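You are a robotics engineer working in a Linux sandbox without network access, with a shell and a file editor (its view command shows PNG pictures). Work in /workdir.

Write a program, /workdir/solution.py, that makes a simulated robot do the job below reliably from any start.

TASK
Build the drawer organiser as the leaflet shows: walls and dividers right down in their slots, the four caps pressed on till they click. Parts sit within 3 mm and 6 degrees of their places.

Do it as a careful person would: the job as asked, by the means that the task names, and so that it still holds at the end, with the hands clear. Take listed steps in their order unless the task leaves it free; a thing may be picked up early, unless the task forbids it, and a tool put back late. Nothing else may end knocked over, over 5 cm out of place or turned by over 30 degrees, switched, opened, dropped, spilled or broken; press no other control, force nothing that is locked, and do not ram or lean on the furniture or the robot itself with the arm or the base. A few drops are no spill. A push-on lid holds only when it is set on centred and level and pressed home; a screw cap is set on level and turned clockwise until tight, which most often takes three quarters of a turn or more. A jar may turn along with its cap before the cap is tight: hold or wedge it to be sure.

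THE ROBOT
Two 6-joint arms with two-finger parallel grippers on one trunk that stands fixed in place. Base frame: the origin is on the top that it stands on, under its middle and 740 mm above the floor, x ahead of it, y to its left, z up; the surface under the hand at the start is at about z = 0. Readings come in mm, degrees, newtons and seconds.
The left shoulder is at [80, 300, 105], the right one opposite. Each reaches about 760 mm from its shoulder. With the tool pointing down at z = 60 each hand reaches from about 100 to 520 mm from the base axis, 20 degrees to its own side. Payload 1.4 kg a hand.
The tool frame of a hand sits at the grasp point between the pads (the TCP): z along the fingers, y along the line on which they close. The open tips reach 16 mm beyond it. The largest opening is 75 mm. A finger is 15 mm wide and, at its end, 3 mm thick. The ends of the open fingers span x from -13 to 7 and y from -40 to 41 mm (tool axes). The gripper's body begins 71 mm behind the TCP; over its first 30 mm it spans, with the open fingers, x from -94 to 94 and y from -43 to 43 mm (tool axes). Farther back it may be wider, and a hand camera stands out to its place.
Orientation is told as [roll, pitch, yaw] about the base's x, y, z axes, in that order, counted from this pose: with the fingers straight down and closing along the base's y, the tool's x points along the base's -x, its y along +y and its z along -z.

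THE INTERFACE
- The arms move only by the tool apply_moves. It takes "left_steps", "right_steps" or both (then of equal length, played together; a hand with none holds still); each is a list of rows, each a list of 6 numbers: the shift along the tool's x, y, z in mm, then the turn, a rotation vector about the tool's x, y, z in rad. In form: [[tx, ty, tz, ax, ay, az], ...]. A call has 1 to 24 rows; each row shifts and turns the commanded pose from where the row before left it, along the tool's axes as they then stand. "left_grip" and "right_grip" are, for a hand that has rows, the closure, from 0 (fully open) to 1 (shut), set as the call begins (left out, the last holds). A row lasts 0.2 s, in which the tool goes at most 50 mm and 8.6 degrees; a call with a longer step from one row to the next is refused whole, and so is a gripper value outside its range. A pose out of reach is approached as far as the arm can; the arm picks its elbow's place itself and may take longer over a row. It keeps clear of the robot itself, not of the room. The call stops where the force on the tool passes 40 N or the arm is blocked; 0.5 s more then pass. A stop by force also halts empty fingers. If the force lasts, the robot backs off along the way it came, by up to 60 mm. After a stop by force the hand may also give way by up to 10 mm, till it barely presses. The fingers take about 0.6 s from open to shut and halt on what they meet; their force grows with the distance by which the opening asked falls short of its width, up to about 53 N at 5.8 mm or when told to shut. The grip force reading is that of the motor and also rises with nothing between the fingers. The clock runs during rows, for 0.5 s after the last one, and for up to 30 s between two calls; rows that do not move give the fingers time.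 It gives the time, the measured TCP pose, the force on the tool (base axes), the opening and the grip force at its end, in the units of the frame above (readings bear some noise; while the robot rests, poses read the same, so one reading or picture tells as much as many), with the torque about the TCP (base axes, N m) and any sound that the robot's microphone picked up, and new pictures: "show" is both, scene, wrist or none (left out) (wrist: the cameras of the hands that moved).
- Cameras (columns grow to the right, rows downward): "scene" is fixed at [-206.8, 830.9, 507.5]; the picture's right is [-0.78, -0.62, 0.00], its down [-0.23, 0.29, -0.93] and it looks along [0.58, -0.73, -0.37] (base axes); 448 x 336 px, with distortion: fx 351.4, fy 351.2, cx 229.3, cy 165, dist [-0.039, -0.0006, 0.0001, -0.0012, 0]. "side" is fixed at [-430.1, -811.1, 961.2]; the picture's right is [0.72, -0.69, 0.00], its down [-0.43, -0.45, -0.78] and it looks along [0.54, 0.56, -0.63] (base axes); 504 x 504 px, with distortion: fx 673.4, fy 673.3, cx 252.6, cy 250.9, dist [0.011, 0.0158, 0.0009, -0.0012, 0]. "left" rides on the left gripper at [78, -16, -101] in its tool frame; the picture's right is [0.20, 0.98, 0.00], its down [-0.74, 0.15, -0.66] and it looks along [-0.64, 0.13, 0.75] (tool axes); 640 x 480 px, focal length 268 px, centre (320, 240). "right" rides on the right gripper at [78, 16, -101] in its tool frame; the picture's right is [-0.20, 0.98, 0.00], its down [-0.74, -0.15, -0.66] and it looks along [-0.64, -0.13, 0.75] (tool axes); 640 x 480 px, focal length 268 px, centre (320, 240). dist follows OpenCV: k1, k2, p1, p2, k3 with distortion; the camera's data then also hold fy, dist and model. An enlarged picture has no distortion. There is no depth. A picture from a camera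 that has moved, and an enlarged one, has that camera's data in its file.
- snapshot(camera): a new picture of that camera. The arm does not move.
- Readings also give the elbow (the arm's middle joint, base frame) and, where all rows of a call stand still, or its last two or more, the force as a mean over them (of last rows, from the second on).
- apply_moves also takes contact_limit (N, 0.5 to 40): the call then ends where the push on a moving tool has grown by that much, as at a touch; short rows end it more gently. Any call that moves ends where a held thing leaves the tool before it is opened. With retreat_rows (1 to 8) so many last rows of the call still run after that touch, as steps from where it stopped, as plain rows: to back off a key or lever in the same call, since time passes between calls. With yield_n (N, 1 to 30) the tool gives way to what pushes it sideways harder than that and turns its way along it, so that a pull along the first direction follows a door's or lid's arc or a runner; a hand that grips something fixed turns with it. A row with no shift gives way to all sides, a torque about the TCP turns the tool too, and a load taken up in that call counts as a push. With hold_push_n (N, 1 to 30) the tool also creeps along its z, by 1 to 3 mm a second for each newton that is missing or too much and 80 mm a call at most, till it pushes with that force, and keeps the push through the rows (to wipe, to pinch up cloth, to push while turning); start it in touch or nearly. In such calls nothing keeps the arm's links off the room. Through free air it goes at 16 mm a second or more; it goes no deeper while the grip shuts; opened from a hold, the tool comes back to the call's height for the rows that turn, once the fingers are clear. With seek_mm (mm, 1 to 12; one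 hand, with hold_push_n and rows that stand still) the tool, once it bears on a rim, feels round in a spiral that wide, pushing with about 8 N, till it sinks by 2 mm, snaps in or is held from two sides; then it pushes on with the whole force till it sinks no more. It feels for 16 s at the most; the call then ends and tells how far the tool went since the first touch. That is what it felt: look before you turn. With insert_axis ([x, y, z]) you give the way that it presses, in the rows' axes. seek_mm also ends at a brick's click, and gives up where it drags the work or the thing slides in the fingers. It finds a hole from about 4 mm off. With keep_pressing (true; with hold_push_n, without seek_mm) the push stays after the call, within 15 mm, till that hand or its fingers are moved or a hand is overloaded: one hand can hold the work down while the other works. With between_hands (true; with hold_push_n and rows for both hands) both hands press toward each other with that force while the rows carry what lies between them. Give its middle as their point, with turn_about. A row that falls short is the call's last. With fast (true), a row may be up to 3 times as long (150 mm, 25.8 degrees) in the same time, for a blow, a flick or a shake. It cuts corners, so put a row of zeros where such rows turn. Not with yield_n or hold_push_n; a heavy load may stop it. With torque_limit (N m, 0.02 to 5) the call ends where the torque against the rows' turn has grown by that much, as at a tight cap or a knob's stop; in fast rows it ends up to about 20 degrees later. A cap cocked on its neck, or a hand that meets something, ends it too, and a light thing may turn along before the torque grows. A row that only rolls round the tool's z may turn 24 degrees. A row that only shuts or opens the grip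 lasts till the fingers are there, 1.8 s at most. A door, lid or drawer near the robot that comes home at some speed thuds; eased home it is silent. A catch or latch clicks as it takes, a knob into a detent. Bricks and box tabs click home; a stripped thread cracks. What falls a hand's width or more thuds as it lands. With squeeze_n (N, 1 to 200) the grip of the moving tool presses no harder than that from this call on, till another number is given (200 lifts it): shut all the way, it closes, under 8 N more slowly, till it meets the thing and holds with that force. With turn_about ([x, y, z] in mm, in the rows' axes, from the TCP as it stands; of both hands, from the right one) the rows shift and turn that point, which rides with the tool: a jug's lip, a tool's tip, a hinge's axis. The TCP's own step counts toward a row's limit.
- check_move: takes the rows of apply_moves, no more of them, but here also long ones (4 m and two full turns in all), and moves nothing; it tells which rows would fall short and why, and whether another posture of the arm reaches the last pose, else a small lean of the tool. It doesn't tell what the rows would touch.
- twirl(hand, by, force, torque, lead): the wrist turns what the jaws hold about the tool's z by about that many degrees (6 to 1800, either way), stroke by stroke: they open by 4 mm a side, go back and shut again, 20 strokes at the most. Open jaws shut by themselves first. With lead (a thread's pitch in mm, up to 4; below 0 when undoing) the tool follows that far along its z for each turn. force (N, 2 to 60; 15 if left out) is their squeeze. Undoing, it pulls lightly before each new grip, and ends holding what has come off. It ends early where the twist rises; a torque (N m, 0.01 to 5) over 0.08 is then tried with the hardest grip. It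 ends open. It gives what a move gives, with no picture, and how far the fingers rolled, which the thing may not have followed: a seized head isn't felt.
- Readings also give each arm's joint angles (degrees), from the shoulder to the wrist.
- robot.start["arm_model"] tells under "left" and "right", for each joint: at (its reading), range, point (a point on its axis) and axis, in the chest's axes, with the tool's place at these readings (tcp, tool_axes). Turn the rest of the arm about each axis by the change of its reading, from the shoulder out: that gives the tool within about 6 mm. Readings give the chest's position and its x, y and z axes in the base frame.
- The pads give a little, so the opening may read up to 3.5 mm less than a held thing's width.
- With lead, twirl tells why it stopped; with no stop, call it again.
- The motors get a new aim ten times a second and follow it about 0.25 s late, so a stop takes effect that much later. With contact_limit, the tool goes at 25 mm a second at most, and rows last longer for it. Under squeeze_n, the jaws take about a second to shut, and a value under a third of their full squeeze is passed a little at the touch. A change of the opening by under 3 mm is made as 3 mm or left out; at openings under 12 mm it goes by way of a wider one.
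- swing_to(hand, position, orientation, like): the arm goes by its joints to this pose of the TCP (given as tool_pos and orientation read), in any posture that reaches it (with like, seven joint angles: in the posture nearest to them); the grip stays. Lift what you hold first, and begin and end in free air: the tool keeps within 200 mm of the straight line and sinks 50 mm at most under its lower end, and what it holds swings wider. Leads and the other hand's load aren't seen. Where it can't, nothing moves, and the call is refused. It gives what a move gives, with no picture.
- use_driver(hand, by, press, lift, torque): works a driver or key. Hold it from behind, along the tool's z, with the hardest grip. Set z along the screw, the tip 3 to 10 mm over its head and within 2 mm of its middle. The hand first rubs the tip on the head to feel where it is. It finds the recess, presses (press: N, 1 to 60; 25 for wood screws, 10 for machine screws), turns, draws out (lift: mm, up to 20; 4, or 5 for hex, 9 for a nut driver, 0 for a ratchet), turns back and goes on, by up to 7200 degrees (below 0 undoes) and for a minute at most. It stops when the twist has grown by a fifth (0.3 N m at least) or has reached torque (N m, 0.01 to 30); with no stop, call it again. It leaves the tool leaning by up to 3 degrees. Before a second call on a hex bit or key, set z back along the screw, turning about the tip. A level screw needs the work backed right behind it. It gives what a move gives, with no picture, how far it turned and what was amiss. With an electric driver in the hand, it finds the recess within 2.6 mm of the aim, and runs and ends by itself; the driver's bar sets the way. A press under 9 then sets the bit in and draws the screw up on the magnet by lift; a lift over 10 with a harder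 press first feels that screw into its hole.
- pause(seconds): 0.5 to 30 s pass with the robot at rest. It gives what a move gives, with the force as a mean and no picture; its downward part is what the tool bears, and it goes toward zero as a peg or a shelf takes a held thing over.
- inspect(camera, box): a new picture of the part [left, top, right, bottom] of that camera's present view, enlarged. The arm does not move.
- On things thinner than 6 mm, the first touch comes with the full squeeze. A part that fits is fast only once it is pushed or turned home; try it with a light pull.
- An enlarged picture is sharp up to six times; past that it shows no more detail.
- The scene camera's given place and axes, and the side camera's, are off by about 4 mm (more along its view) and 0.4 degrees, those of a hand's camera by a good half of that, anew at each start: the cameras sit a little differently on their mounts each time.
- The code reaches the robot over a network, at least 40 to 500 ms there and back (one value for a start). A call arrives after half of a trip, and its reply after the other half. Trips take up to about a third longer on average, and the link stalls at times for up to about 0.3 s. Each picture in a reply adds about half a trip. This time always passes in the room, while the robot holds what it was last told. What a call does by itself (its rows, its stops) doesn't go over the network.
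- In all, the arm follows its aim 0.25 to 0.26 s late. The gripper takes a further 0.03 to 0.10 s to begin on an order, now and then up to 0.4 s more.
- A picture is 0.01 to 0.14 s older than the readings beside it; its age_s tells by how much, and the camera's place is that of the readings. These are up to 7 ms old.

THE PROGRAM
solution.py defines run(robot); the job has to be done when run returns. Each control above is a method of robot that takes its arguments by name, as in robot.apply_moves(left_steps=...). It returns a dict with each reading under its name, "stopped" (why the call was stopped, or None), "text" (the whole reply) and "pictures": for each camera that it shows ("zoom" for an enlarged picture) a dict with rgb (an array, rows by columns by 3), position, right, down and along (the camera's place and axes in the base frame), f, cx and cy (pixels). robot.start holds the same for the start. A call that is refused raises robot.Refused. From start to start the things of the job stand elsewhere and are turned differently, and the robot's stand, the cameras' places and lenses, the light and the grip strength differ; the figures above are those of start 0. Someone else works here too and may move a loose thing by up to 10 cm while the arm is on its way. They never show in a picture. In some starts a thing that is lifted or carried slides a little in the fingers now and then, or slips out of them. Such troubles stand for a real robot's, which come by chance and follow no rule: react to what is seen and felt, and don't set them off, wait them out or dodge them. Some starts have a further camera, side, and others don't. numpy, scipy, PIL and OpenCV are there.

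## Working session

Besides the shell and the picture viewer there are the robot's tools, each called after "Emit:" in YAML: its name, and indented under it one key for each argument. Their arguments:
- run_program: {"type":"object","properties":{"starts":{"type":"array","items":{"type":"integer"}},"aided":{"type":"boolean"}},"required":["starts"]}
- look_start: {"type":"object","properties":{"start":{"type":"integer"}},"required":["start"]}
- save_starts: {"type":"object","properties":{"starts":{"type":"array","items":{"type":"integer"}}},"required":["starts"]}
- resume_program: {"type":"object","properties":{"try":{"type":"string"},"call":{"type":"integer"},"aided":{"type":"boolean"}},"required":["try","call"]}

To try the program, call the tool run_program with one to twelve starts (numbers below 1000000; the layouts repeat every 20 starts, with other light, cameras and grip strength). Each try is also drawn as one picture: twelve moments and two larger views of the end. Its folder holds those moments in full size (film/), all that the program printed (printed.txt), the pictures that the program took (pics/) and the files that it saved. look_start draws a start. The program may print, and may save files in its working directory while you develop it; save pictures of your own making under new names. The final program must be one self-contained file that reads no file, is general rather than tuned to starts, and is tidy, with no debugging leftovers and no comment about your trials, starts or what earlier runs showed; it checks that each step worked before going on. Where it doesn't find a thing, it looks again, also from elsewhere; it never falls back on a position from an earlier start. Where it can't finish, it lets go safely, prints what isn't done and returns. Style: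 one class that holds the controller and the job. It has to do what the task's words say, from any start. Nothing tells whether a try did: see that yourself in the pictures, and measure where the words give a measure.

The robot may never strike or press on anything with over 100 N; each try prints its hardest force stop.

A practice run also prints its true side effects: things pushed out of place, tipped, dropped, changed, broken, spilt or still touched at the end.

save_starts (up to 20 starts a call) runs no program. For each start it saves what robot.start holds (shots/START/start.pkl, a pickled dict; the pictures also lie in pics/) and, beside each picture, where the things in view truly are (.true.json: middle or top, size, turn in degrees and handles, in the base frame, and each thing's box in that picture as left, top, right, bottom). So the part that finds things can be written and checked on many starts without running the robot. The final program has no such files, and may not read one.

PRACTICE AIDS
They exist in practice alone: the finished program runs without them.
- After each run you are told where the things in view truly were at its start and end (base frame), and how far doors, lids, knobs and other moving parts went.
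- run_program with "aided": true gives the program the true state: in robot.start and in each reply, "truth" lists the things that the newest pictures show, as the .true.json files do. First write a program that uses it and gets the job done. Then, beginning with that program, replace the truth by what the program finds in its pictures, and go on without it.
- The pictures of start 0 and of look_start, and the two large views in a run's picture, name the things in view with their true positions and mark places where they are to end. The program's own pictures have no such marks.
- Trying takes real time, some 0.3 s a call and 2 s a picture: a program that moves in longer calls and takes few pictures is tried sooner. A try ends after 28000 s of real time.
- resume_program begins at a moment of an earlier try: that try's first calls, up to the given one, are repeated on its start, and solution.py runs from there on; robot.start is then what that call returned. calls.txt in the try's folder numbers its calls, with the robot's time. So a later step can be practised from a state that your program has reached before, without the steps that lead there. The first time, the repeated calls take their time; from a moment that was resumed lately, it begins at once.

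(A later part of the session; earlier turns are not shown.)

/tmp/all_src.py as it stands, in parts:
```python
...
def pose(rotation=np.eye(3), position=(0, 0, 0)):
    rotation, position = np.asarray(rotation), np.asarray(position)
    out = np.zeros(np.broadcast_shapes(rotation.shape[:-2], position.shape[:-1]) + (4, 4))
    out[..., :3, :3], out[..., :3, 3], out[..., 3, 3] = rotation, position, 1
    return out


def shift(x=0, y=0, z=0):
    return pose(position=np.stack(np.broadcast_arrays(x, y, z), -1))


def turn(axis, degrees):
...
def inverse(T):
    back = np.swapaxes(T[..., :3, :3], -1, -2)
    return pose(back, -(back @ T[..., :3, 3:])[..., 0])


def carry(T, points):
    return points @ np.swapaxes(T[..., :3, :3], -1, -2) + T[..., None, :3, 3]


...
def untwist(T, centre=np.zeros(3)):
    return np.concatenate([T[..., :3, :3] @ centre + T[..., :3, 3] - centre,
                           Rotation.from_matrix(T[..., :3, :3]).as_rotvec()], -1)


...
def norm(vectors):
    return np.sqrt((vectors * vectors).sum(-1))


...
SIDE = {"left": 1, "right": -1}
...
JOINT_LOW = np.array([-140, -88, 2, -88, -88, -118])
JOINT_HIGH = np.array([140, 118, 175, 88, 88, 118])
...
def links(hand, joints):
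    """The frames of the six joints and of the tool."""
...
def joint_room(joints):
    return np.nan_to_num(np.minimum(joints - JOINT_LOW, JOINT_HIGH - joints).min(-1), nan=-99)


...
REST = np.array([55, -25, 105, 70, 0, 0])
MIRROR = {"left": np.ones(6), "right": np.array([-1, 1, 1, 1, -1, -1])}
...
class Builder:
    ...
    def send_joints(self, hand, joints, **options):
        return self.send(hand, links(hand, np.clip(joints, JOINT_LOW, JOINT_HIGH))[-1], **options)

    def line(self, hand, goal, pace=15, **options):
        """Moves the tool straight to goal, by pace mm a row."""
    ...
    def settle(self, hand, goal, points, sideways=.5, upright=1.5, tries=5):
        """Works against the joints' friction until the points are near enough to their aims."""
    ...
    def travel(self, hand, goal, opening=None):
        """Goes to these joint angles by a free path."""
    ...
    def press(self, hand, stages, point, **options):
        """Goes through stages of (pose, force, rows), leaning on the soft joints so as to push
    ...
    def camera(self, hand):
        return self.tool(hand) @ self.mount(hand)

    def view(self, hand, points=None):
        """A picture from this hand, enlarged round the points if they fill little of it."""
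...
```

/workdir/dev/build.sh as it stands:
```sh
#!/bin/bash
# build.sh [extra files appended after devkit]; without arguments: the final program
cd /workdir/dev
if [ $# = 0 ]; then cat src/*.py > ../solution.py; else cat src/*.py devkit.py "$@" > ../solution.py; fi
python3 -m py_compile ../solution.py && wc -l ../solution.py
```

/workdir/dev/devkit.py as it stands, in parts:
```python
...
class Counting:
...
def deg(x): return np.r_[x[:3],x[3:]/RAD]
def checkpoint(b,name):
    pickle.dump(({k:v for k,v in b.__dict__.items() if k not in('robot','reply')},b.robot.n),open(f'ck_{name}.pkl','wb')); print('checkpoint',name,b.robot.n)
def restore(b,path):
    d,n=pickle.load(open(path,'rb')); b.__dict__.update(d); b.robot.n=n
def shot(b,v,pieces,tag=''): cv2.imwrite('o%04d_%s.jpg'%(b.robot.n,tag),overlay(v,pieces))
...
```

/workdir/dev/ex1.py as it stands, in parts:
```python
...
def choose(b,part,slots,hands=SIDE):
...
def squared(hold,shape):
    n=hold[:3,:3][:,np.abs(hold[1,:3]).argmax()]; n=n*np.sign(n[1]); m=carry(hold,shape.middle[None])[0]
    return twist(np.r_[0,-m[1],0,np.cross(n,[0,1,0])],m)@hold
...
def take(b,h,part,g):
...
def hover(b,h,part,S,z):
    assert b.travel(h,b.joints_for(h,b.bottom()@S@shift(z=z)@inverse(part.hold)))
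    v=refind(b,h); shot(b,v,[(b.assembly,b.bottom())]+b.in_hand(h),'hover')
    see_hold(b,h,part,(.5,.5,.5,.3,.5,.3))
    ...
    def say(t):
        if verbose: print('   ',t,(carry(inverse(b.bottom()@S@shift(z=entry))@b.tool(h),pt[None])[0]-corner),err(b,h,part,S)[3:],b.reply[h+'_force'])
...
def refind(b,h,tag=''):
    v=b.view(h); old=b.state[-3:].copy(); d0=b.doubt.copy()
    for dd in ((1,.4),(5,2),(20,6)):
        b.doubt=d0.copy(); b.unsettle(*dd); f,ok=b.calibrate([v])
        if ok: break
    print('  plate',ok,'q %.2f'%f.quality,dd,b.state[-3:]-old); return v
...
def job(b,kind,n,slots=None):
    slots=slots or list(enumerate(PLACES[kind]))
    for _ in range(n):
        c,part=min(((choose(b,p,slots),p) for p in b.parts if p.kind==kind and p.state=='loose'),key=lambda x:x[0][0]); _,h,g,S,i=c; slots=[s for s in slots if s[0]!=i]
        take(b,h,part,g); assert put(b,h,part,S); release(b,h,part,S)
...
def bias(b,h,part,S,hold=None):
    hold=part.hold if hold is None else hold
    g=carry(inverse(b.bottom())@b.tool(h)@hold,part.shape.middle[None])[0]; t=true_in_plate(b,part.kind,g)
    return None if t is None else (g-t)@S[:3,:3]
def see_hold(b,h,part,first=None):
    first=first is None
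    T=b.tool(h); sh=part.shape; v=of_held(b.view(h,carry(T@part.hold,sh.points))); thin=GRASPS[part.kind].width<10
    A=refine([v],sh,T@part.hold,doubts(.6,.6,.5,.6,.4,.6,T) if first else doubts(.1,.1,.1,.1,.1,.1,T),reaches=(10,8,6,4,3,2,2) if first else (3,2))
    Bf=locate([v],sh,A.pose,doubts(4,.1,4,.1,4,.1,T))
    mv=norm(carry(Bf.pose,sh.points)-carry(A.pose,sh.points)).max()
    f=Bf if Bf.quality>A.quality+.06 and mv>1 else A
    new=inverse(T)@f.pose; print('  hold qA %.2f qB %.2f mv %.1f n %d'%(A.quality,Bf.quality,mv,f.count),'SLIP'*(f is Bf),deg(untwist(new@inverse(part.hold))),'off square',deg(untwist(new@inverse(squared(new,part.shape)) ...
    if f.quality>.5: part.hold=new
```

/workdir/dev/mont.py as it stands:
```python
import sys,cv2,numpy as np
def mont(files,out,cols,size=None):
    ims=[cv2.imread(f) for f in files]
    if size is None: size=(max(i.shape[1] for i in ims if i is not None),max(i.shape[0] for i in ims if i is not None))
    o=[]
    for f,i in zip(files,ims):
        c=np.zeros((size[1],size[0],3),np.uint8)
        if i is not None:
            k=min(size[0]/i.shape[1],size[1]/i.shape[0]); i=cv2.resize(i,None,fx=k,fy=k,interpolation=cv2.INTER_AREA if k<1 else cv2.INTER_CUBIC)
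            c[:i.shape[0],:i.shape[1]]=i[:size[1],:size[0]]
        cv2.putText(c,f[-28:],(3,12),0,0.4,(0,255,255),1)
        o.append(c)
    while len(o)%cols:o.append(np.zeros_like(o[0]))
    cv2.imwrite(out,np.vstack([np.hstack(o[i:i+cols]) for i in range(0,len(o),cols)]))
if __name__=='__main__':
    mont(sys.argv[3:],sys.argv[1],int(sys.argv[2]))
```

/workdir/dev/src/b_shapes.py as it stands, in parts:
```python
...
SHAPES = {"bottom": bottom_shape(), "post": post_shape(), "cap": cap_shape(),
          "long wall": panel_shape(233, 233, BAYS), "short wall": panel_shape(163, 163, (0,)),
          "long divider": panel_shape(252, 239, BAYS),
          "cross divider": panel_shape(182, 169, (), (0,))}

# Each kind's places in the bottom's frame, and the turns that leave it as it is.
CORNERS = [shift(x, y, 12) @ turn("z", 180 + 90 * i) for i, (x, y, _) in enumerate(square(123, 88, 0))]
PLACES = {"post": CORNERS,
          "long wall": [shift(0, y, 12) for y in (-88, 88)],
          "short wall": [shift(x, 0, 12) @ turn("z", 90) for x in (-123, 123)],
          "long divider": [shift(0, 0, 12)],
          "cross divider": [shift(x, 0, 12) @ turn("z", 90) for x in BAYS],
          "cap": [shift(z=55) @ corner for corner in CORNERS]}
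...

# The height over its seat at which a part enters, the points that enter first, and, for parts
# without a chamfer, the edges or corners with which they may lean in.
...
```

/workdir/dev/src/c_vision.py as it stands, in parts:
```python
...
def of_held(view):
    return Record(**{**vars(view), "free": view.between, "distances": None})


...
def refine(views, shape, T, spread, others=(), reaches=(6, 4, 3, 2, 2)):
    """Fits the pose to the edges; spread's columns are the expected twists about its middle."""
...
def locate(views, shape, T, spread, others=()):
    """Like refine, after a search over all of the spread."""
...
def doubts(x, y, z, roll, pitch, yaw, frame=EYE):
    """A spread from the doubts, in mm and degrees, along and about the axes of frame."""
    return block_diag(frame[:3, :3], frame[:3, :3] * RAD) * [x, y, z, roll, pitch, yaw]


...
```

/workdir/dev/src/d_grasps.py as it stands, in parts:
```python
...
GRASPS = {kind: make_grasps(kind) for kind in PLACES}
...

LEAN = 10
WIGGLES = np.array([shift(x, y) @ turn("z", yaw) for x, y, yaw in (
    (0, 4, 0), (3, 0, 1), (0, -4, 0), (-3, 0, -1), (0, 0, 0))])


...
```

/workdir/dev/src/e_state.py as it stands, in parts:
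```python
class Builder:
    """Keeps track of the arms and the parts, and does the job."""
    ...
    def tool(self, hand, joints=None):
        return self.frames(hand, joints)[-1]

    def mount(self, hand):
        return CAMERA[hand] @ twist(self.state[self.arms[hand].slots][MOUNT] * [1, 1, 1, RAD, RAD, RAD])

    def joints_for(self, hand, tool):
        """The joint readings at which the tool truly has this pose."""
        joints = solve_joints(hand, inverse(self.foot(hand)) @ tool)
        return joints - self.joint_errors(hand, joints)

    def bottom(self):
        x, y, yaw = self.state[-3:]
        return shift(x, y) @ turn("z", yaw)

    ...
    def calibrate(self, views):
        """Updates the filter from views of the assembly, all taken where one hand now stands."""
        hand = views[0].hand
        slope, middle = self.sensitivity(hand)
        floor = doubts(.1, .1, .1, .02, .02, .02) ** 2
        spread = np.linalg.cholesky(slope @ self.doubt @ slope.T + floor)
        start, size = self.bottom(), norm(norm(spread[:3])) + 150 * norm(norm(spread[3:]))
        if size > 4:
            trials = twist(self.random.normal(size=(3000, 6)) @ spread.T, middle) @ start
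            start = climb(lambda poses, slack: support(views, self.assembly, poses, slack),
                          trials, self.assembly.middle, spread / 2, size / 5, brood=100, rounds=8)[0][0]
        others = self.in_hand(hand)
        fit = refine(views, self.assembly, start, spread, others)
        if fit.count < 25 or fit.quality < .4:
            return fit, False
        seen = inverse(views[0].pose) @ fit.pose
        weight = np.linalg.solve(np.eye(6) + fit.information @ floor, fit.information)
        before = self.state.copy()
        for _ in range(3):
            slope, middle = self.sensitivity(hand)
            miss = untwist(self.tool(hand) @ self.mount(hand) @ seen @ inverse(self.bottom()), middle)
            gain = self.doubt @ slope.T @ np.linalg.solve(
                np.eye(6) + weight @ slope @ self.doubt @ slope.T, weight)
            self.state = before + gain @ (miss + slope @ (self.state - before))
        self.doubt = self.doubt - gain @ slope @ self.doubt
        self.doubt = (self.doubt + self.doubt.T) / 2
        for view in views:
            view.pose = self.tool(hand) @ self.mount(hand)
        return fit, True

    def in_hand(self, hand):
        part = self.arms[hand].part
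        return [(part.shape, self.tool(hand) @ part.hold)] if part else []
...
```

Emit:
resume_program:
  try: "021_start7"
  call: 259
  aided: true

```text
start 7: the program ran to its end; ended at 498 s after 26 calls; force stops 0; side effects: insert cross0 is still touched; picture: runs/022_start7/film.png
truly, at the start (base frame, mm): organiser bottom middle [440.0, 56.0, 6.0], turned 89.0 degrees; corner post middle [405.0, 448.0, 41.0], turned -90.0 degrees; corner post middle [405.0, 386.0, 41.0], turned -90.0 degrees; corner post middle [405.0, 324.0, 41.0], turned -90.0 degrees; corner post middle [405.0, 262.0, 41.0], turned -90.0 degrees; long organiser wall middle [248.0, 355.0, 37.0], turned -90.0 degrees; short organiser wall middle [333.0, -158.0, 37.0], turned 12.0 degrees; long organiser wall middle [294.0, 355.0, 37.0], turned -90.0 degrees; short organiser wall middle [343.0, -205.0, 37.0], turned 12.0 degrees; long divider middle [340.0, 355.0, 37.0], turned -90.0 degrees; cross divider middle [352.0, -252.0, 37.0], turned 12.0 degrees; cross divider middle [362.0, -299.0, 37.0], turned 12.0 degrees; cross divider middle [372.0, -346.0, 37.0], turned 12.0 degrees; post cap middle [451.0, 465.0, 18.0], turned 60.0 degrees; post cap middle [500.0, 370.0, 18.0], turned -62.0 degrees; post cap middle [470.0, 324.0, 19.0], turned -90.0 degrees
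truly, at the end (base frame, mm): organiser bottom middle [440.0, 56.0, 6.0], turned 89.0 degrees; corner post middle [526.0, -69.0, 35.0], turned 89.0 degrees; corner post middle [530.0, 177.0, 35.0], turned 179.0 degrees; corner post middle [354.0, 181.0, 35.0], turned -91.0 degrees; corner post middle [350.0, -65.0, 35.0], turned -1.0 degrees; long organiser wall middle [528.0, 55.0, 40.0], turned -91.0 degrees; short organiser wall middle [442.0, 179.0, 40.0], turned -1.0 degrees; long organiser wall middle [352.0, 58.0, 40.0], turned -91.0 degrees; short organiser wall middle [438.0, -67.0, 39.0], turned -1.0 degrees; long divider middle [440.0, 56.0, 39.0], turned -91.0 degrees; cross divider middle [437.0, 10.0, 67.0], turned -1.0 degrees; cross divider middle [362.0, -298.0, 37.0], turned 12.0 degrees; cross divider middle [372.0, -345.0, 37.0], turned 12.0 degrees; post cap middle [451.0, 466.0, 18.0], turned 60.0 degrees; post cap middle [500.0, 370.0, 18.0], turned -62.0 degrees; post cap middle [470.0, 324.0, 19.0], turned -90.0 degrees
take cross divider right q 0.82 [ 1.82  0.13  0.46  0.18 -0.16 -0.17] tool [ 306.38 -262.53   47.84    1.98  -19.93   11.25]
  width 5.2 moved [ 1.12  0.53  0.7  -0.01  0.3   0.01]
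  hold qA 0.85 qB 0.86 mv 1.1 n 76  [ 0.08 -0.53 -0.17 -0.12  0.11  0.14] off square [-0.53 -0.12  0.15]
  plate True q 0.87 (1, 0.4) [-0.33 -0.43 -0.06]
  hold qA 0.59 qB 0.86 mv 1.1 n 78 SLIP [ 0.17 -0.08 -1.01 -0.03 -0.06 -0.05] off square [-0.6  -0.16  0.09]
checkpoint cross 269
    over [-0.4 -0.4 58.3 -0.4 -0.4 58.7]
    sink 272 [-0.7 -0.8 45.3 -0.7 -1.1 44.7] 0
    sink 273 [-1.9 -1.  28.8 -1.9 -1.2 27.1] 0
    sink 274 [-0.8 -0.4 25.6 -0.8 -0.1 27.1] 0
    sink 275 [-2.4  0.7 26.2 -2.4 -0.2 25.2] 1
    sink 276 [-2.1 -0.  26.  -2.1 -1.  24.8] 2
bias [-0.01 -0.02 -2.62]
bias [-0.01 -0.02 -2.62]
bias [-0.01 -0.02 -2.62]
[('long org', [528.0, 55.0, 40.0], -91.0), ('long org', [352.0, 58.0, 40.0], -91.0), ('long div', [440.0, 56.0, 40.0], -91.0), ('cross di', [437.0, 10.0, 67.0], -1.0), ('cross di', [362.0, -298.0, 37.0], 12.0), ('cross di', [372.0, -345.0, 37.0], 12.0)]
6 [-2.21 -0.15 25.63 -2.22  0.18 24.73] [-0.7, -0.3, 6.0]
10 [-2.83  0.22 25.22 -2.84 -0.01 23.74] [0.7, 0.4, 9.8]
15 [-4.57 -1.06 24.19 -4.59 -0.79 21.35] [-1.7, -2.0, 12.6]
```

```bash
cd /workdir/runs/022_start7; ls pics; python3 ../../dev/mont.py ../../dev/m.png 2 o*_z.jpg $(ls pics/*side.png | tail -1)
```

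```text
300_zoom.json
300_zoom.png
304_zoom.json
304_zoom.png
308_zoom.json
308_zoom.png
310_right.json
310_right.png
311_zoom.json
311_zoom.png
321_zoom.json
321_zoom.png
322_zoom.json
322_zoom.png
323_zoom.json
323_zoom.png
324_side.json
324_side.png
325_scene.json
325_scene.png
```

View /workdir/dev/m.png

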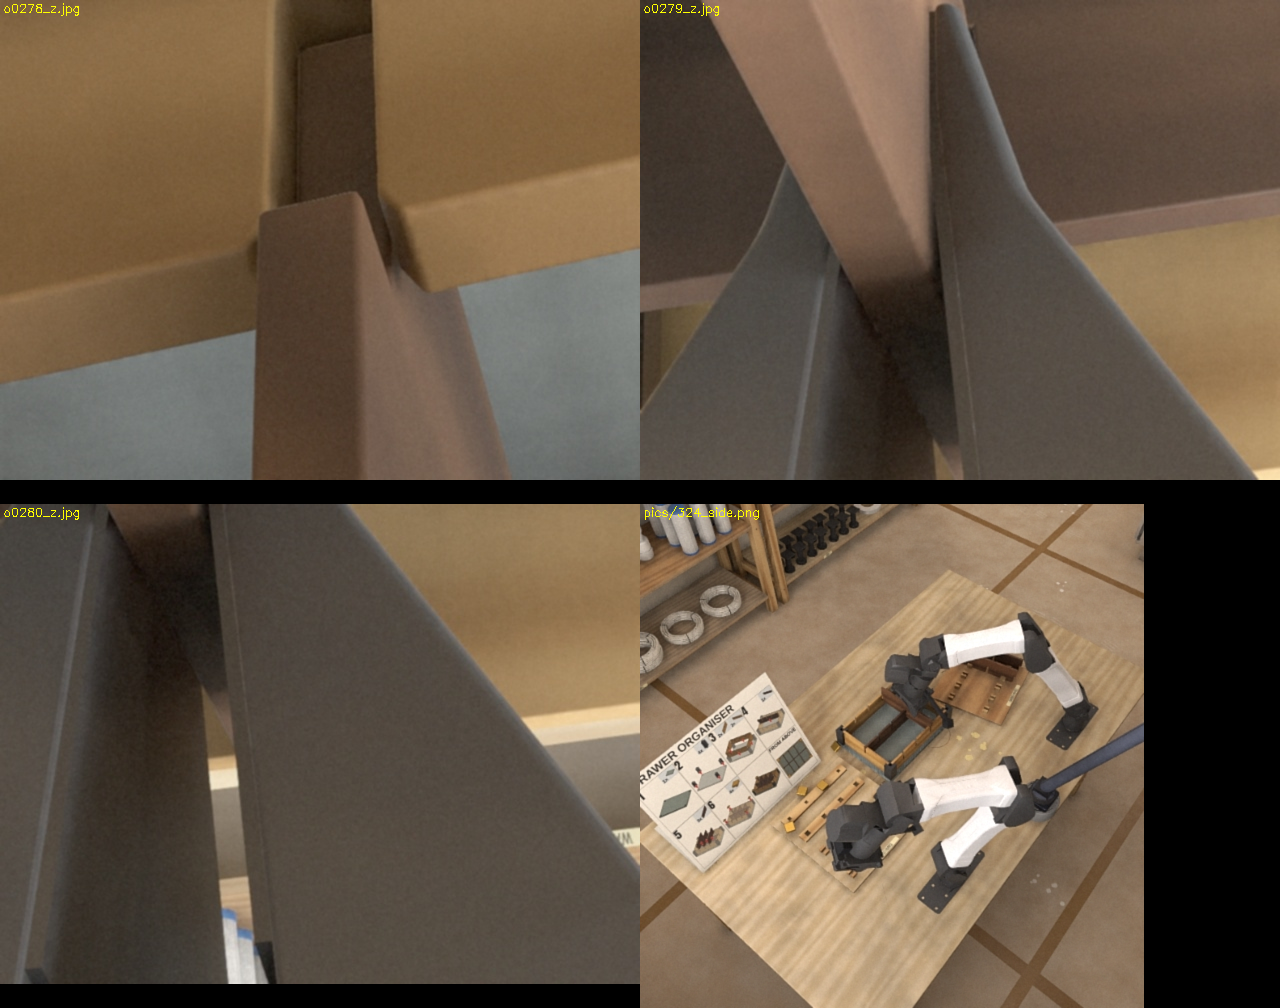

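```bash
cd /workdir/dev
cat > src/i_insert.py <<'EOF'

    # -----------------------------------------------------------------------------------------
    # Putting a held part in its place

    def feet(self, hand, place):
        """How far the held part's feet are from their seats, in the place's axes."""
        part = self.arms[hand].part
        now = inverse(self.bottom() @ place) @ self.tool(hand) @ part.hold
        return carry(now, FEET[part.kind]) - FEET[part.kind]

    def enter(self, hand, place, height, aside):
        """Tries once to get past the mouth at this height; walls lean in with one edge first."""
        part = self.arms[hand].part
        mouth = self.bottom() @ place @ shift(*aside, height)
        feet, back = carry(part.hold, FEET[part.kind]), inverse(part.hold)
        if "wall" in part.kind:
            def at(side, degrees, ahead, z):
                return (mouth @ shift(0, side * (3 + ahead), z) @ turn("x", -side * degrees)
                        @ shift(y=-3 * side) @ back)

            side = max((1, -1), key=lambda side: joint_room(self.joints_for(hand, at(side, LEAN, 0, 0))))
            over = at(side, LEAN, -2.5, 4)
            stages = [(at(side, LEAN, -2.5, -5), 0, 4), (at(side, LEAN, 3, -6), 0, 4),
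                      (at(side, 0, 3, -7), 0, 5), (at(side, 0, 0, -12), 0, 3)]
        else:
            over = shift(z=3.5) @ mouth @ back
            stages = [(shift(z=-2) @ mouth @ back, 0, 3), (shift(z=-10) @ mouth @ back, 0, 3)]
        if not self.line(hand, shift(z=1) @ over, pace=6):
            return False
        self.settle(hand, over, feet, 1 if "wall" in part.kind else .6)
        say("over", self.feet(hand, place))
        self.press(hand, stages, feet.mean(0))
        say("in", self.robot.n, self.feet(hand, place))
        return self.feet(hand, place)[:, 2].max() < height - 4.5

    def lower(self, hand, place, goal):
        """Lowers the part in its slot step by step; returns whether it got down to this height."""
        part = self.arms[hand].part
        seat, point = self.bottom() @ place, carry(part.hold, FEET[part.kind]).mean(0)
        lowest, stuck = np.inf, 0
        while stuck < 2:
            feet = self.feet(hand, place)
            say("lower", self.robot.n, feet, stuck)
            if feet[:, 2].max() < goal + 3.5:
                return True
            if np.abs(feet[:, :2]).max() > 6 or np.ptp(feet[:, 2]) > 7:
                return False
            height = feet[:, 2].mean()
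            stuck, lowest = (0, height) if height < lowest - 3 else (stuck + 1, lowest)
            step = seat @ shift(z=max(height - 14, goal or -4))
            if not self.press(hand, [(step @ inverse(part.hold), 0, 4)], point):
                return False
        return False

    def insert(self, hand, place, attempt):
        """Takes the held part through each mouth down to its seat; returns whether it is there."""
        mouths = MOUTHS[self.arms[hand].part.kind]
        for height, below in zip(mouths, (*mouths[1:], None)):
            for aside in np.roll(DITHER, -3 * attempt, 0)[:3 if height < mouths[0] else 2]:
                if self.enter(hand, place, height, aside):
                    break
            else:
                return False
            if not self.lower(hand, place, below + 6 if below else 0):
                return False
        return True
EOF
python3 - <<'EOF'
p='src/b_shapes.py'; s=open(p).read()
i=s.index('# The height over its seat at which a part enters')
s=s[:i]+'''# The heights over its seat at which a part has to find a mouth, and its lowest points.
MOUTHS = {"post": (9,), "cap": (8,), "long wall": (55,), "short wall": (55,),
          "long divider": (55, 27.5), "cross divider": (55, 27.5)}
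FEET = {kind: np.array([(0, 0, -MOUTHS[kind][0])] if kind in ("post", "cap") else
                       [(x, 0, 0) for x in SHAPES[kind].solids[0, :, 0]]) for kind in PLACES}
'''
open(p,'w').write(s.replace('\n\n\n\n# Each kind','\n\n# Each kind'))
p='src/d_grasps.py'; s=open(p).read()
i=s.index('LEAN = 10')
s=s[:i]+'''LEAN = 10
DITHER = np.array([(0, 0), (1.3, 0), (-1.3, 0), (0, 0), (0, 1.3), (0, -1.3),
                   (0, 0), (-1.6, 1), (1.6, -1), (0, 0), (-1.6, -1), (1.6, 1)])
'''
open(p,'w').write(s)
p='src/e_state.py'; s=open(p).read()
s=s.replace('''        before = self.state.copy()
''','''        before, mounts = self.state.copy(), {hand: self.mount(hand) for hand in SIDE}
''').replace('''        for view in views:
            view.pose = self.tool(hand) @ self.mount(hand)
''','''        for view in views:
            view.pose = self.camera(hand)
        for hand, arm in self.arms.items():
            if arm.part:
                arm.part.hold = self.mount(hand) @ inverse(mounts[hand]) @ arm.part.hold
''')
open(p,'w').write(s)
EOF
cat >> ex1.py <<'EOF'
def see_hold(b,h,part,first=None):
    first=first is None
    T=b.tool(h); sh=part.shape; v=of_held(b.view(h,carry(T@part.hold,sh.points))); thin=GRASPS[part.kind].width<10
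    A=refine([v],sh,T@part.hold,doubts(.6,.6,.5,.6,.4,.6,T) if first else doubts(.2,.3,.2,.3,.15,.3,T),reaches=(10,8,6,4,3,2,2) if first else (5,3,2))
    Bf=locate([v],sh,A.pose,doubts(4,.3,4,.3,4,.3,T))
    mv=norm(carry(Bf.pose,sh.points)-carry(A.pose,sh.points)).max()
    f=Bf if Bf.quality>A.quality+.08 and mv>1.2 else A
    new=inverse(T)@f.pose; print('  hold qA %.2f qB %.2f mv %.1f n %d'%(A.quality,Bf.quality,mv,f.count),'SLIP'*(f is Bf),deg(untwist(new@inverse(part.hold))),'off square',deg(untwist(new@inverse(squared(new,part.shape))))[[1,3,5]]); shot(b,v,[(part.shape,f.pose)],'hold')
    if f.quality>.5: part.hold=new
def put(b,h,part,S,tries=3):
    hover(b,h,part,S,MOUTHS[part.kind][0]+12); print("  bias",bias(b,h,part,S))
    for n in range(tries):
        if b.insert(h,S,n): return True
        b.send_joints(h,[b.arms[h].joints]); b.line(h,b.bottom()@S@shift(z=MOUTHS[part.kind][0]+12)@inverse(part.hold),pace=4); refind(b,h)
EOF
cat > ex2run.py <<'EOF'
def run(robot):
    b=Builder(Counting(robot)); restore(b,'/workdir/runs/021_start7/ck_ld.pkl')
    flip=pose([p.place for p in b.parts if p.kind=='long wall'][0][:3,:3])
    job(b,'cross divider',3,[(i,flip@P) for i,P in enumerate(PLACES['cross divider'])]); checkpoint(b,'cd')
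    part=[p for p in b.parts if p.kind=='cap'][2]; _,h,g,S,i=choose(b,part,list(enumerate(PLACES['cap'])))
    take(b,h,part,g); b.S=S; hover(b,h,part,S,20); print(bias(b,h,part,S)); checkpoint(b,'cap')
EOF
./build.sh ex1.py ex2run.py
```

```text
1176 ../solution.py
```

Emit:
resume_program:
  try: "021_start7"
  call: 259
  aided: true

```text
start 7: the program ran to its end; ended at 623 s after 107 calls; force stops 0; side effects: insert cap2 is still touched; picture: runs/023_start7/film.png
truly, at the start (base frame, mm): organiser bottom middle [440.0, 56.0, 6.0], turned 89.0 degrees; corner post middle [405.0, 448.0, 41.0], turned -90.0 degrees; corner post middle [405.0, 386.0, 41.0], turned -90.0 degrees; corner post middle [405.0, 324.0, 41.0], turned -90.0 degrees; corner post middle [405.0, 262.0, 41.0], turned -90.0 degrees; long organiser wall middle [248.0, 355.0, 37.0], turned -90.0 degrees; short organiser wall middle [333.0, -158.0, 37.0], turned 12.0 degrees; long organiser wall middle [294.0, 355.0, 37.0], turned -90.0 degrees; short organiser wall middle [343.0, -205.0, 37.0], turned 12.0 degrees; long divider middle [340.0, 355.0, 37.0], turned -90.0 degrees; cross divider middle [352.0, -252.0, 37.0], turned 12.0 degrees; cross divider middle [362.0, -299.0, 37.0], turned 12.0 degrees; cross divider middle [372.0, -346.0, 37.0], turned 12.0 degrees; post cap middle [451.0, 465.0, 18.0], turned 60.0 degrees; post cap middle [500.0, 370.0, 18.0], turned -62.0 degrees; post cap middle [470.0, 324.0, 19.0], turned -90.0 degrees
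truly, at the end (base frame, mm): organiser bottom middle [440.0, 56.0, 6.0], turned 89.0 degrees; corner post middle [526.0, -69.0, 35.0], turned 89.0 degrees; corner post middle [530.0, 177.0, 35.0], turned 179.0 degrees; corner post middle [354.0, 181.0, 35.0], turned -91.0 degrees; corner post middle [350.0, -65.0, 35.0], turned -1.0 degrees; long organiser wall middle [528.0, 54.0, 40.0], turned -91.0 degrees; short organiser wall middle [442.0, 179.0, 40.0], turned -1.0 degrees; long organiser wall middle [351.0, 58.0, 40.0], turned -91.0 degrees; short organiser wall middle [437.0, -67.0, 40.0], turned -1.0 degrees; long divider middle [439.0, 56.0, 40.0], turned -91.0 degrees; cross divider middle [438.0, 10.0, 40.0], turned -1.0 degrees; cross divider middle [440.0, 127.0, 40.0], turned -1.0 degrees; cross divider middle [439.0, 72.0, 40.0], turned -1.0 degrees; post cap middle [450.0, 466.0, 18.0], turned 60.0 degrees; post cap middle [500.0, 370.0, 18.0], turned -63.0 degrees; post cap middle [353.0, 180.0, 90.0], turned 89.0 degrees
0.1 -0.4 26.  -0.1 -0.6 25.8]
    over [ 1.4 -0.1 30.2  1.4 -0.2 30. ]
    in 290 [ 0.6 -1.  16.2  0.6 -1.  15.9]
    lower 290 [ 0.6 -1.  16.2  0.6 -1.  15.9] 0
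    lower 291 [ 0.2 -0.4  0.6  0.2 -0.4  0.8] 0
  after q 0.81 [ 0.67  0.5  -2.68  0.52 -0.21  0.2 ]
take cross divider right q 0.84 [1.01 0.49 0.1  0.49 0.11 0.06] tool [ 323.63 -357.09   47.03    2.97  -29.9    11.1 ]
  width 5.2 moved [-0.68 -0.73  0.3   0.07 -0.1   0.11]
  hold qA 0.82 qB 0.84 mv 1.4 n 78  [ 0.22 -0.7  -0.46 -0.39  0.21  0.24] off square [-0.7  -0.39  0.24]
  plate True q 0.84 (1, 0.4) [-0.55  0.2   0.03]
  hold qA 0.82 qB 0.81 mv 0.5 n 81  [ 0.04 -0.04 -0.05 -0.05  0.02  0.08] off square [-0.76 -0.43  0.33]
  bias [ 2.05 -0.44 -1.47]
    over [ 1.8 -0.7 58.5  1.8 -1.2 59.5]
    in 311 [ 0.9 -1.  44.   0.9 -1.6 43.7]
    lower 311 [ 0.9 -1.  44.   0.9 -1.6 43.7] 0
    lower 312 [ 0.2 -0.6 33.5  0.2 -1.3 33.5] 0
    over [-0.1 -0.6 30.3 -0.1  0.2 30.6]
    in 315 [ 0.4 -0.8 14.7  0.4 -0.6 14.9]
    lower 315 [ 0.4 -0.8 14.7  0.4 -0.6 14.9] 0
    lower 316 [ 0.4 -0.9 -1.2  0.4 -0.5 -0.9] 0
  after q 0.80 [-0.07 -0.09 -1.58 -0.18 -0.73  0.4 ]
take cross divider right q 0.83 [0.33 0.26 0.38 0.28 0.07 0.07] tool [ 312.62 -310.29   45.93    3.97  -39.87   10.9 ]
  width 5.2 moved [-0.09 -0.06  0.35 -0.02 -0.1  -0.03]
  hold qA 0.91 qB 0.90 mv 0.7 n 80  [-0.06 -0.55 -0.63 -0.27  0.1   0.16] off square [-0.54 -0.27  0.16]
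  plate True q 0.80 (1, 0.4) [-0.46  0.81  0.05]
  hold qA 0.84 qB 0.82 mv 0.3 n 82  [-0.03  0.02 -0.03  0.05  0.03 -0.04] off square [-0.52 -0.21  0.12]
  bias [ 1.62  0.62 -0.42]
    over [ 1.4  1.2 63.5  1.4  0.6 64.1]
    in 337 [ 1.4 -1.9 40.6  1.3 -2.9 39.5]
    lower 337 [ 1.4 -1.9 40.6  1.3 -2.9 39.5] 0
    lower 338 [-0.2 -1.7 28.5 -0.2 -1.8 27.6] 0
    over [ 1.1 -0.5 30.9  1.1 -1.3 30.9]
    in 345 [ 0.6 -0.7 13.6  0.6 -1.3 13.6]
    lower 345 [ 0.6 -0.7 13.6  0.6 -1.3 13.6] 0
    lower 346 [ 0.3 -0.5 -1.3  0.3 -0.5 -1.3] 0
  after q 0.78 [ 1.11 -0.79 -0.29 -0.97 -0.89  0.23]
checkpoint cd 350
take cap left q 0.73 [-2.48 -0.03 -0.58 -0.95 -1.09 -0.02] tool [463.85 316.86  33.83   7.91   7.82 -90.39]
  width 23.0 moved [ 0.24  0.58  0.12 -0.16  0.09  0.22]
  hold qA 0.41 qB 0.78 mv 4.5 n 58 SLIP [-3.18  0.47  2.47  0.38  7.35 -0.03] off square [ 0.48  0.38 -0.06]
  plate True q 0.85 (1, 0.4) [ 0.52  0.13 -0.2 ]
  hold qA 0.58 qB 0.86 mv 4.2 n 59 SLIP [-1.15  0.23  3.27 -0.29 -2.45 -0.44] off square [ 0.77  0.11 -0.49]
[ 2.74 -0.48 -5.35]
checkpoint cap 366
```

```bash
cd /workdir/runs/023_start7; sed -n 1,22p printed.txt | cut -c1-150; python3 ../../dev/mont.py ../../dev/m.png 2 $(ls o*take.jpg | tail -1) $(ls o*hold.jpg | tail -2) $(ls o*hover.jpg | tail -1)
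```

```text
take cross divider right q 0.81 [ 1.83  0.05  0.18  0.12 -0.11 -0.25] tool [ 306.38 -262.53   47.84    1.98  -19.93   11.25]
  width 5.2 moved [ 0.21  0.27  0.11 -0.07  0.1  -0.15]
  hold qA 0.90 qB 0.87 mv 0.4 n 77  [-0.07 -0.56 -0.23 -0.09  0.13  0.27] off square [-0.56 -0.09  0.27]
  plate True q 0.87 (1, 0.4) [-0.26 -0.43 -0.06]
  hold qA 0.79 qB 0.83 mv 0.8 n 78  [ 0.03 -0.09  0.   -0.11 -0.01 -0.06] off square [-0.71 -0.19  0.21]
  bias [ 1.68  0.33 -1.34]
    over [ 0.3  0.3 59.   0.3 -0.3 59.7]
    in 275 [-0.5 -0.1 44.5 -0.5 -0.5 43.9]
    lower 275 [-0.5 -0.1 44.5 -0.5 -0.5 43.9] 0
    lower 276 [-0.8 -0.2 31.4 -0.8 -0.8 30.2] 0
    over [-0.8 -0.5 29.3 -0.8 -0.4 28.1]
    in 283 [-0.1 -0.4 26.  -0.1 -0.6 25.8]
    over [ 1.4 -0.1 30.2  1.4 -0.2 30. ]
    in 290 [ 0.6 -1.  16.2  0.6 -1.  15.9]
    lower 290 [ 0.6 -1.  16.2  0.6 -1.  15.9] 0
    lower 291 [ 0.2 -0.4  0.6  0.2 -0.4  0.8] 0
  after q 0.81 [ 0.67  0.5  -2.68  0.52 -0.21  0.2 ]
take cross divider right q 0.84 [1.01 0.49 0.1  0.49 0.11 0.06] tool [ 323.63 -357.09   47.03    2.97  -29.9    11.1 ]
  width 5.2 moved [-0.68 -0.73  0.3   0.07 -0.1   0.11]
  hold qA 0.82 qB 0.84 mv 1.4 n 78  [ 0.22 -0.7  -0.46 -0.39  0.21  0.24] off square [-0.7  -0.39  0.24]
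  plate True q 0.84 (1, 0.4) [-0.55  0.2   0.03]
  hold qA 0.82 qB 0.81 mv 0.5 n 81  [ 0.04 -0.04 -0.05 -0.05  0.02  0.08] off square [-0.76 -0.43  0.33]
```

View /workdir/dev/m.png

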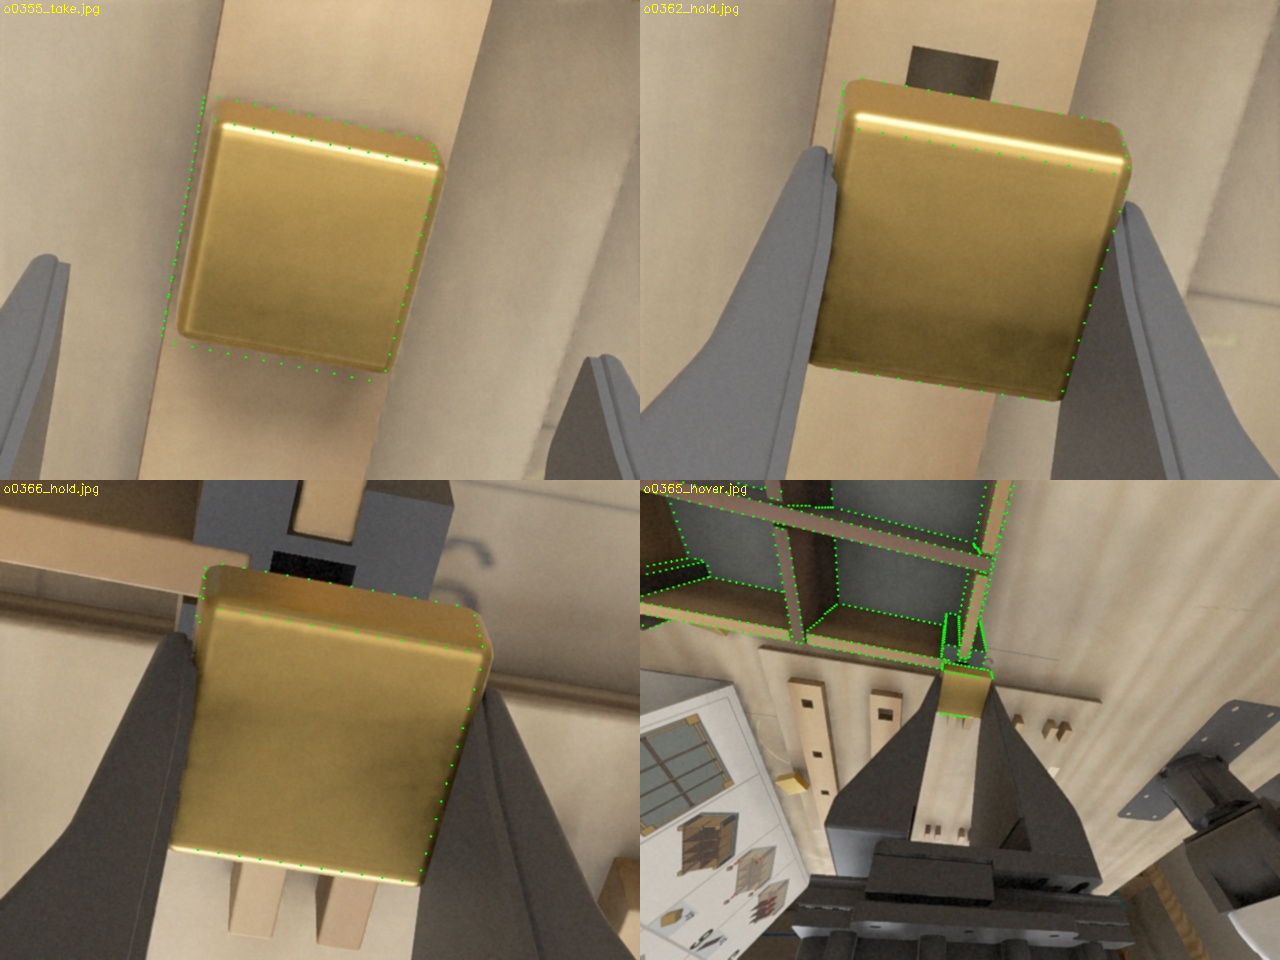

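```bash
cd /workdir/dev
cat > ex2run.py <<'EOF'
def run(robot):
    b=Builder(Counting(robot)); restore(b,'/workdir/runs/023_start7/ck_cap.pkl'); h='left'; part=b.arms[h].part
    r=np.random.default_rng(1); b.rest=lambda h:None
    P=np.array([330,60,250.]); R=Rotation.random(20000,random_state=1).as_matrix(); T=pose(R,P); J=b.joints_for(h,T)
    sc=np.where(joint_room(J)>10,-R[:,1,2],-9); i=sc.argmax(); assert b.travel(h,J[i]); C=b.tool(h)@part.hold; print(C)
    for want in (np.array([0,0,-1.]),np.array([0.8,0,-.6]),np.array([0,1,-.25])):
        Q=r.uniform(JOINT_LOW+8,JOINT_HIGH-8,(300000,6)); Tt=links('right',Q)[-1]; cam=Tt@b.mount('right'); loc=carry(inverse(cam),C[None,:3,3])[:,0]
        d=norm(loc); eye=carry(inverse(C),cam[:,:3,3])/d[:,None]
        ok=(np.abs(loc[:,0])<.7*loc[:,2])&(loc[:,1]<-.1*loc[:,2])&(loc[:,1]>-.7*loc[:,2])&(d>120)&(d<230)&(Tt[:,2,3]>130)&(norm(Tt[:,:3,3]-P)>110)&(Tt[:,1,3]<P[1]-60)
        sc=np.where(ok,np.abs(eye[:,:2])@np.sort(np.abs(want[:2]))[::-1]+eye[:,2]*want[2] if want[1]==0 else np.abs(eye[:,1])+eye[:,2]*want[2],-9)
        for i in np.argsort(-sc)[:5]:
            if b.travel('right',Q[i]): break
        print(eye[i],d[i]); v=b.view('right',carry(C,part.shape.points)); shot(b,v,[],'peg'); pickle.dump((v,C),open('peg%d.pkl'%b.robot.n,'wb'))
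        b.travel('right',REST*MIRROR['right'])
EOF
./build.sh ex1.py ex2run.py
```

```text
1184 ../solution.py
```

Emit:
resume_program:
  try: "023_start7"
  call: 366
  aided: true

```text
start 7: the program ran to its end; ended at 679 s after 17 calls; force stops 0; side effects: insert cap2 is still touched; picture: runs/024_start7/film.png
truly, at the start (base frame, mm): organiser bottom middle [440.0, 56.0, 6.0], turned 89.0 degrees; corner post middle [405.0, 448.0, 41.0], turned -90.0 degrees; corner post middle [405.0, 386.0, 41.0], turned -90.0 degrees; corner post middle [405.0, 324.0, 41.0], turned -90.0 degrees; corner post middle [405.0, 262.0, 41.0], turned -90.0 degrees; long organiser wall middle [248.0, 355.0, 37.0], turned -90.0 degrees; short organiser wall middle [333.0, -158.0, 37.0], turned 12.0 degrees; long organiser wall middle [294.0, 355.0, 37.0], turned -90.0 degrees; short organiser wall middle [343.0, -205.0, 37.0], turned 12.0 degrees; long divider middle [340.0, 355.0, 37.0], turned -90.0 degrees; cross divider middle [352.0, -252.0, 37.0], turned 12.0 degrees; cross divider middle [362.0, -299.0, 37.0], turned 12.0 degrees; cross divider middle [372.0, -346.0, 37.0], turned 12.0 degrees; post cap middle [451.0, 465.0, 18.0], turned 60.0 degrees; post cap middle [500.0, 370.0, 18.0], turned -62.0 degrees; post cap middle [470.0, 324.0, 19.0], turned -90.0 degrees
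truly, at the end (base frame, mm): organiser bottom middle [440.0, 56.0, 6.0], turned 89.0 degrees; corner post middle [526.0, -69.0, 35.0], turned 89.0 degrees; corner post middle [530.0, 177.0, 35.0], turned 179.0 degrees; corner post middle [354.0, 181.0, 35.0], turned -91.0 degrees; corner post middle [350.0, -65.0, 35.0], turned -1.0 degrees; long organiser wall middle [528.0, 54.0, 40.0], turned -91.0 degrees; short organiser wall middle [442.0, 179.0, 40.0], turned -1.0 degrees; long organiser wall middle [351.0, 58.0, 40.0], turned -91.0 degrees; short organiser wall middle [437.0, -67.0, 40.0], turned -1.0 degrees; long divider middle [439.0, 56.0, 40.0], turned -91.0 degrees; cross divider middle [438.0, 10.0, 40.0], turned -1.0 degrees; cross divider middle [440.0, 127.0, 40.0], turned -1.0 degrees; cross divider middle [439.0, 72.0, 40.0], turned -1.0 degrees; post cap middle [450.0, 466.0, 18.0], turned 60.0 degrees; post cap middle [500.0, 370.0, 18.0], turned -63.0 degrees; post cap middle [341.0, 46.0, 249.0], turned 24.0 degrees
[[  0.36   0.93  -0.05 334.41]
 [  0.09   0.02   1.    37.96]
 [  0.93  -0.37  -0.07 250.49]
 [  0.     0.     0.     1.  ]]
[-0.09  0.08 -0.99] 223.25019461928002
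[-0.74 -0.04 -0.68] 167.76344382579032
[ 0.04 -0.91 -0.4 ] 209.80289082991354
```

```bash
cd /workdir/runs/024_start7; python3 ../../dev/mont.py ../../dev/m.png 2 o*peg.jpg
```

```text
(no output)
```

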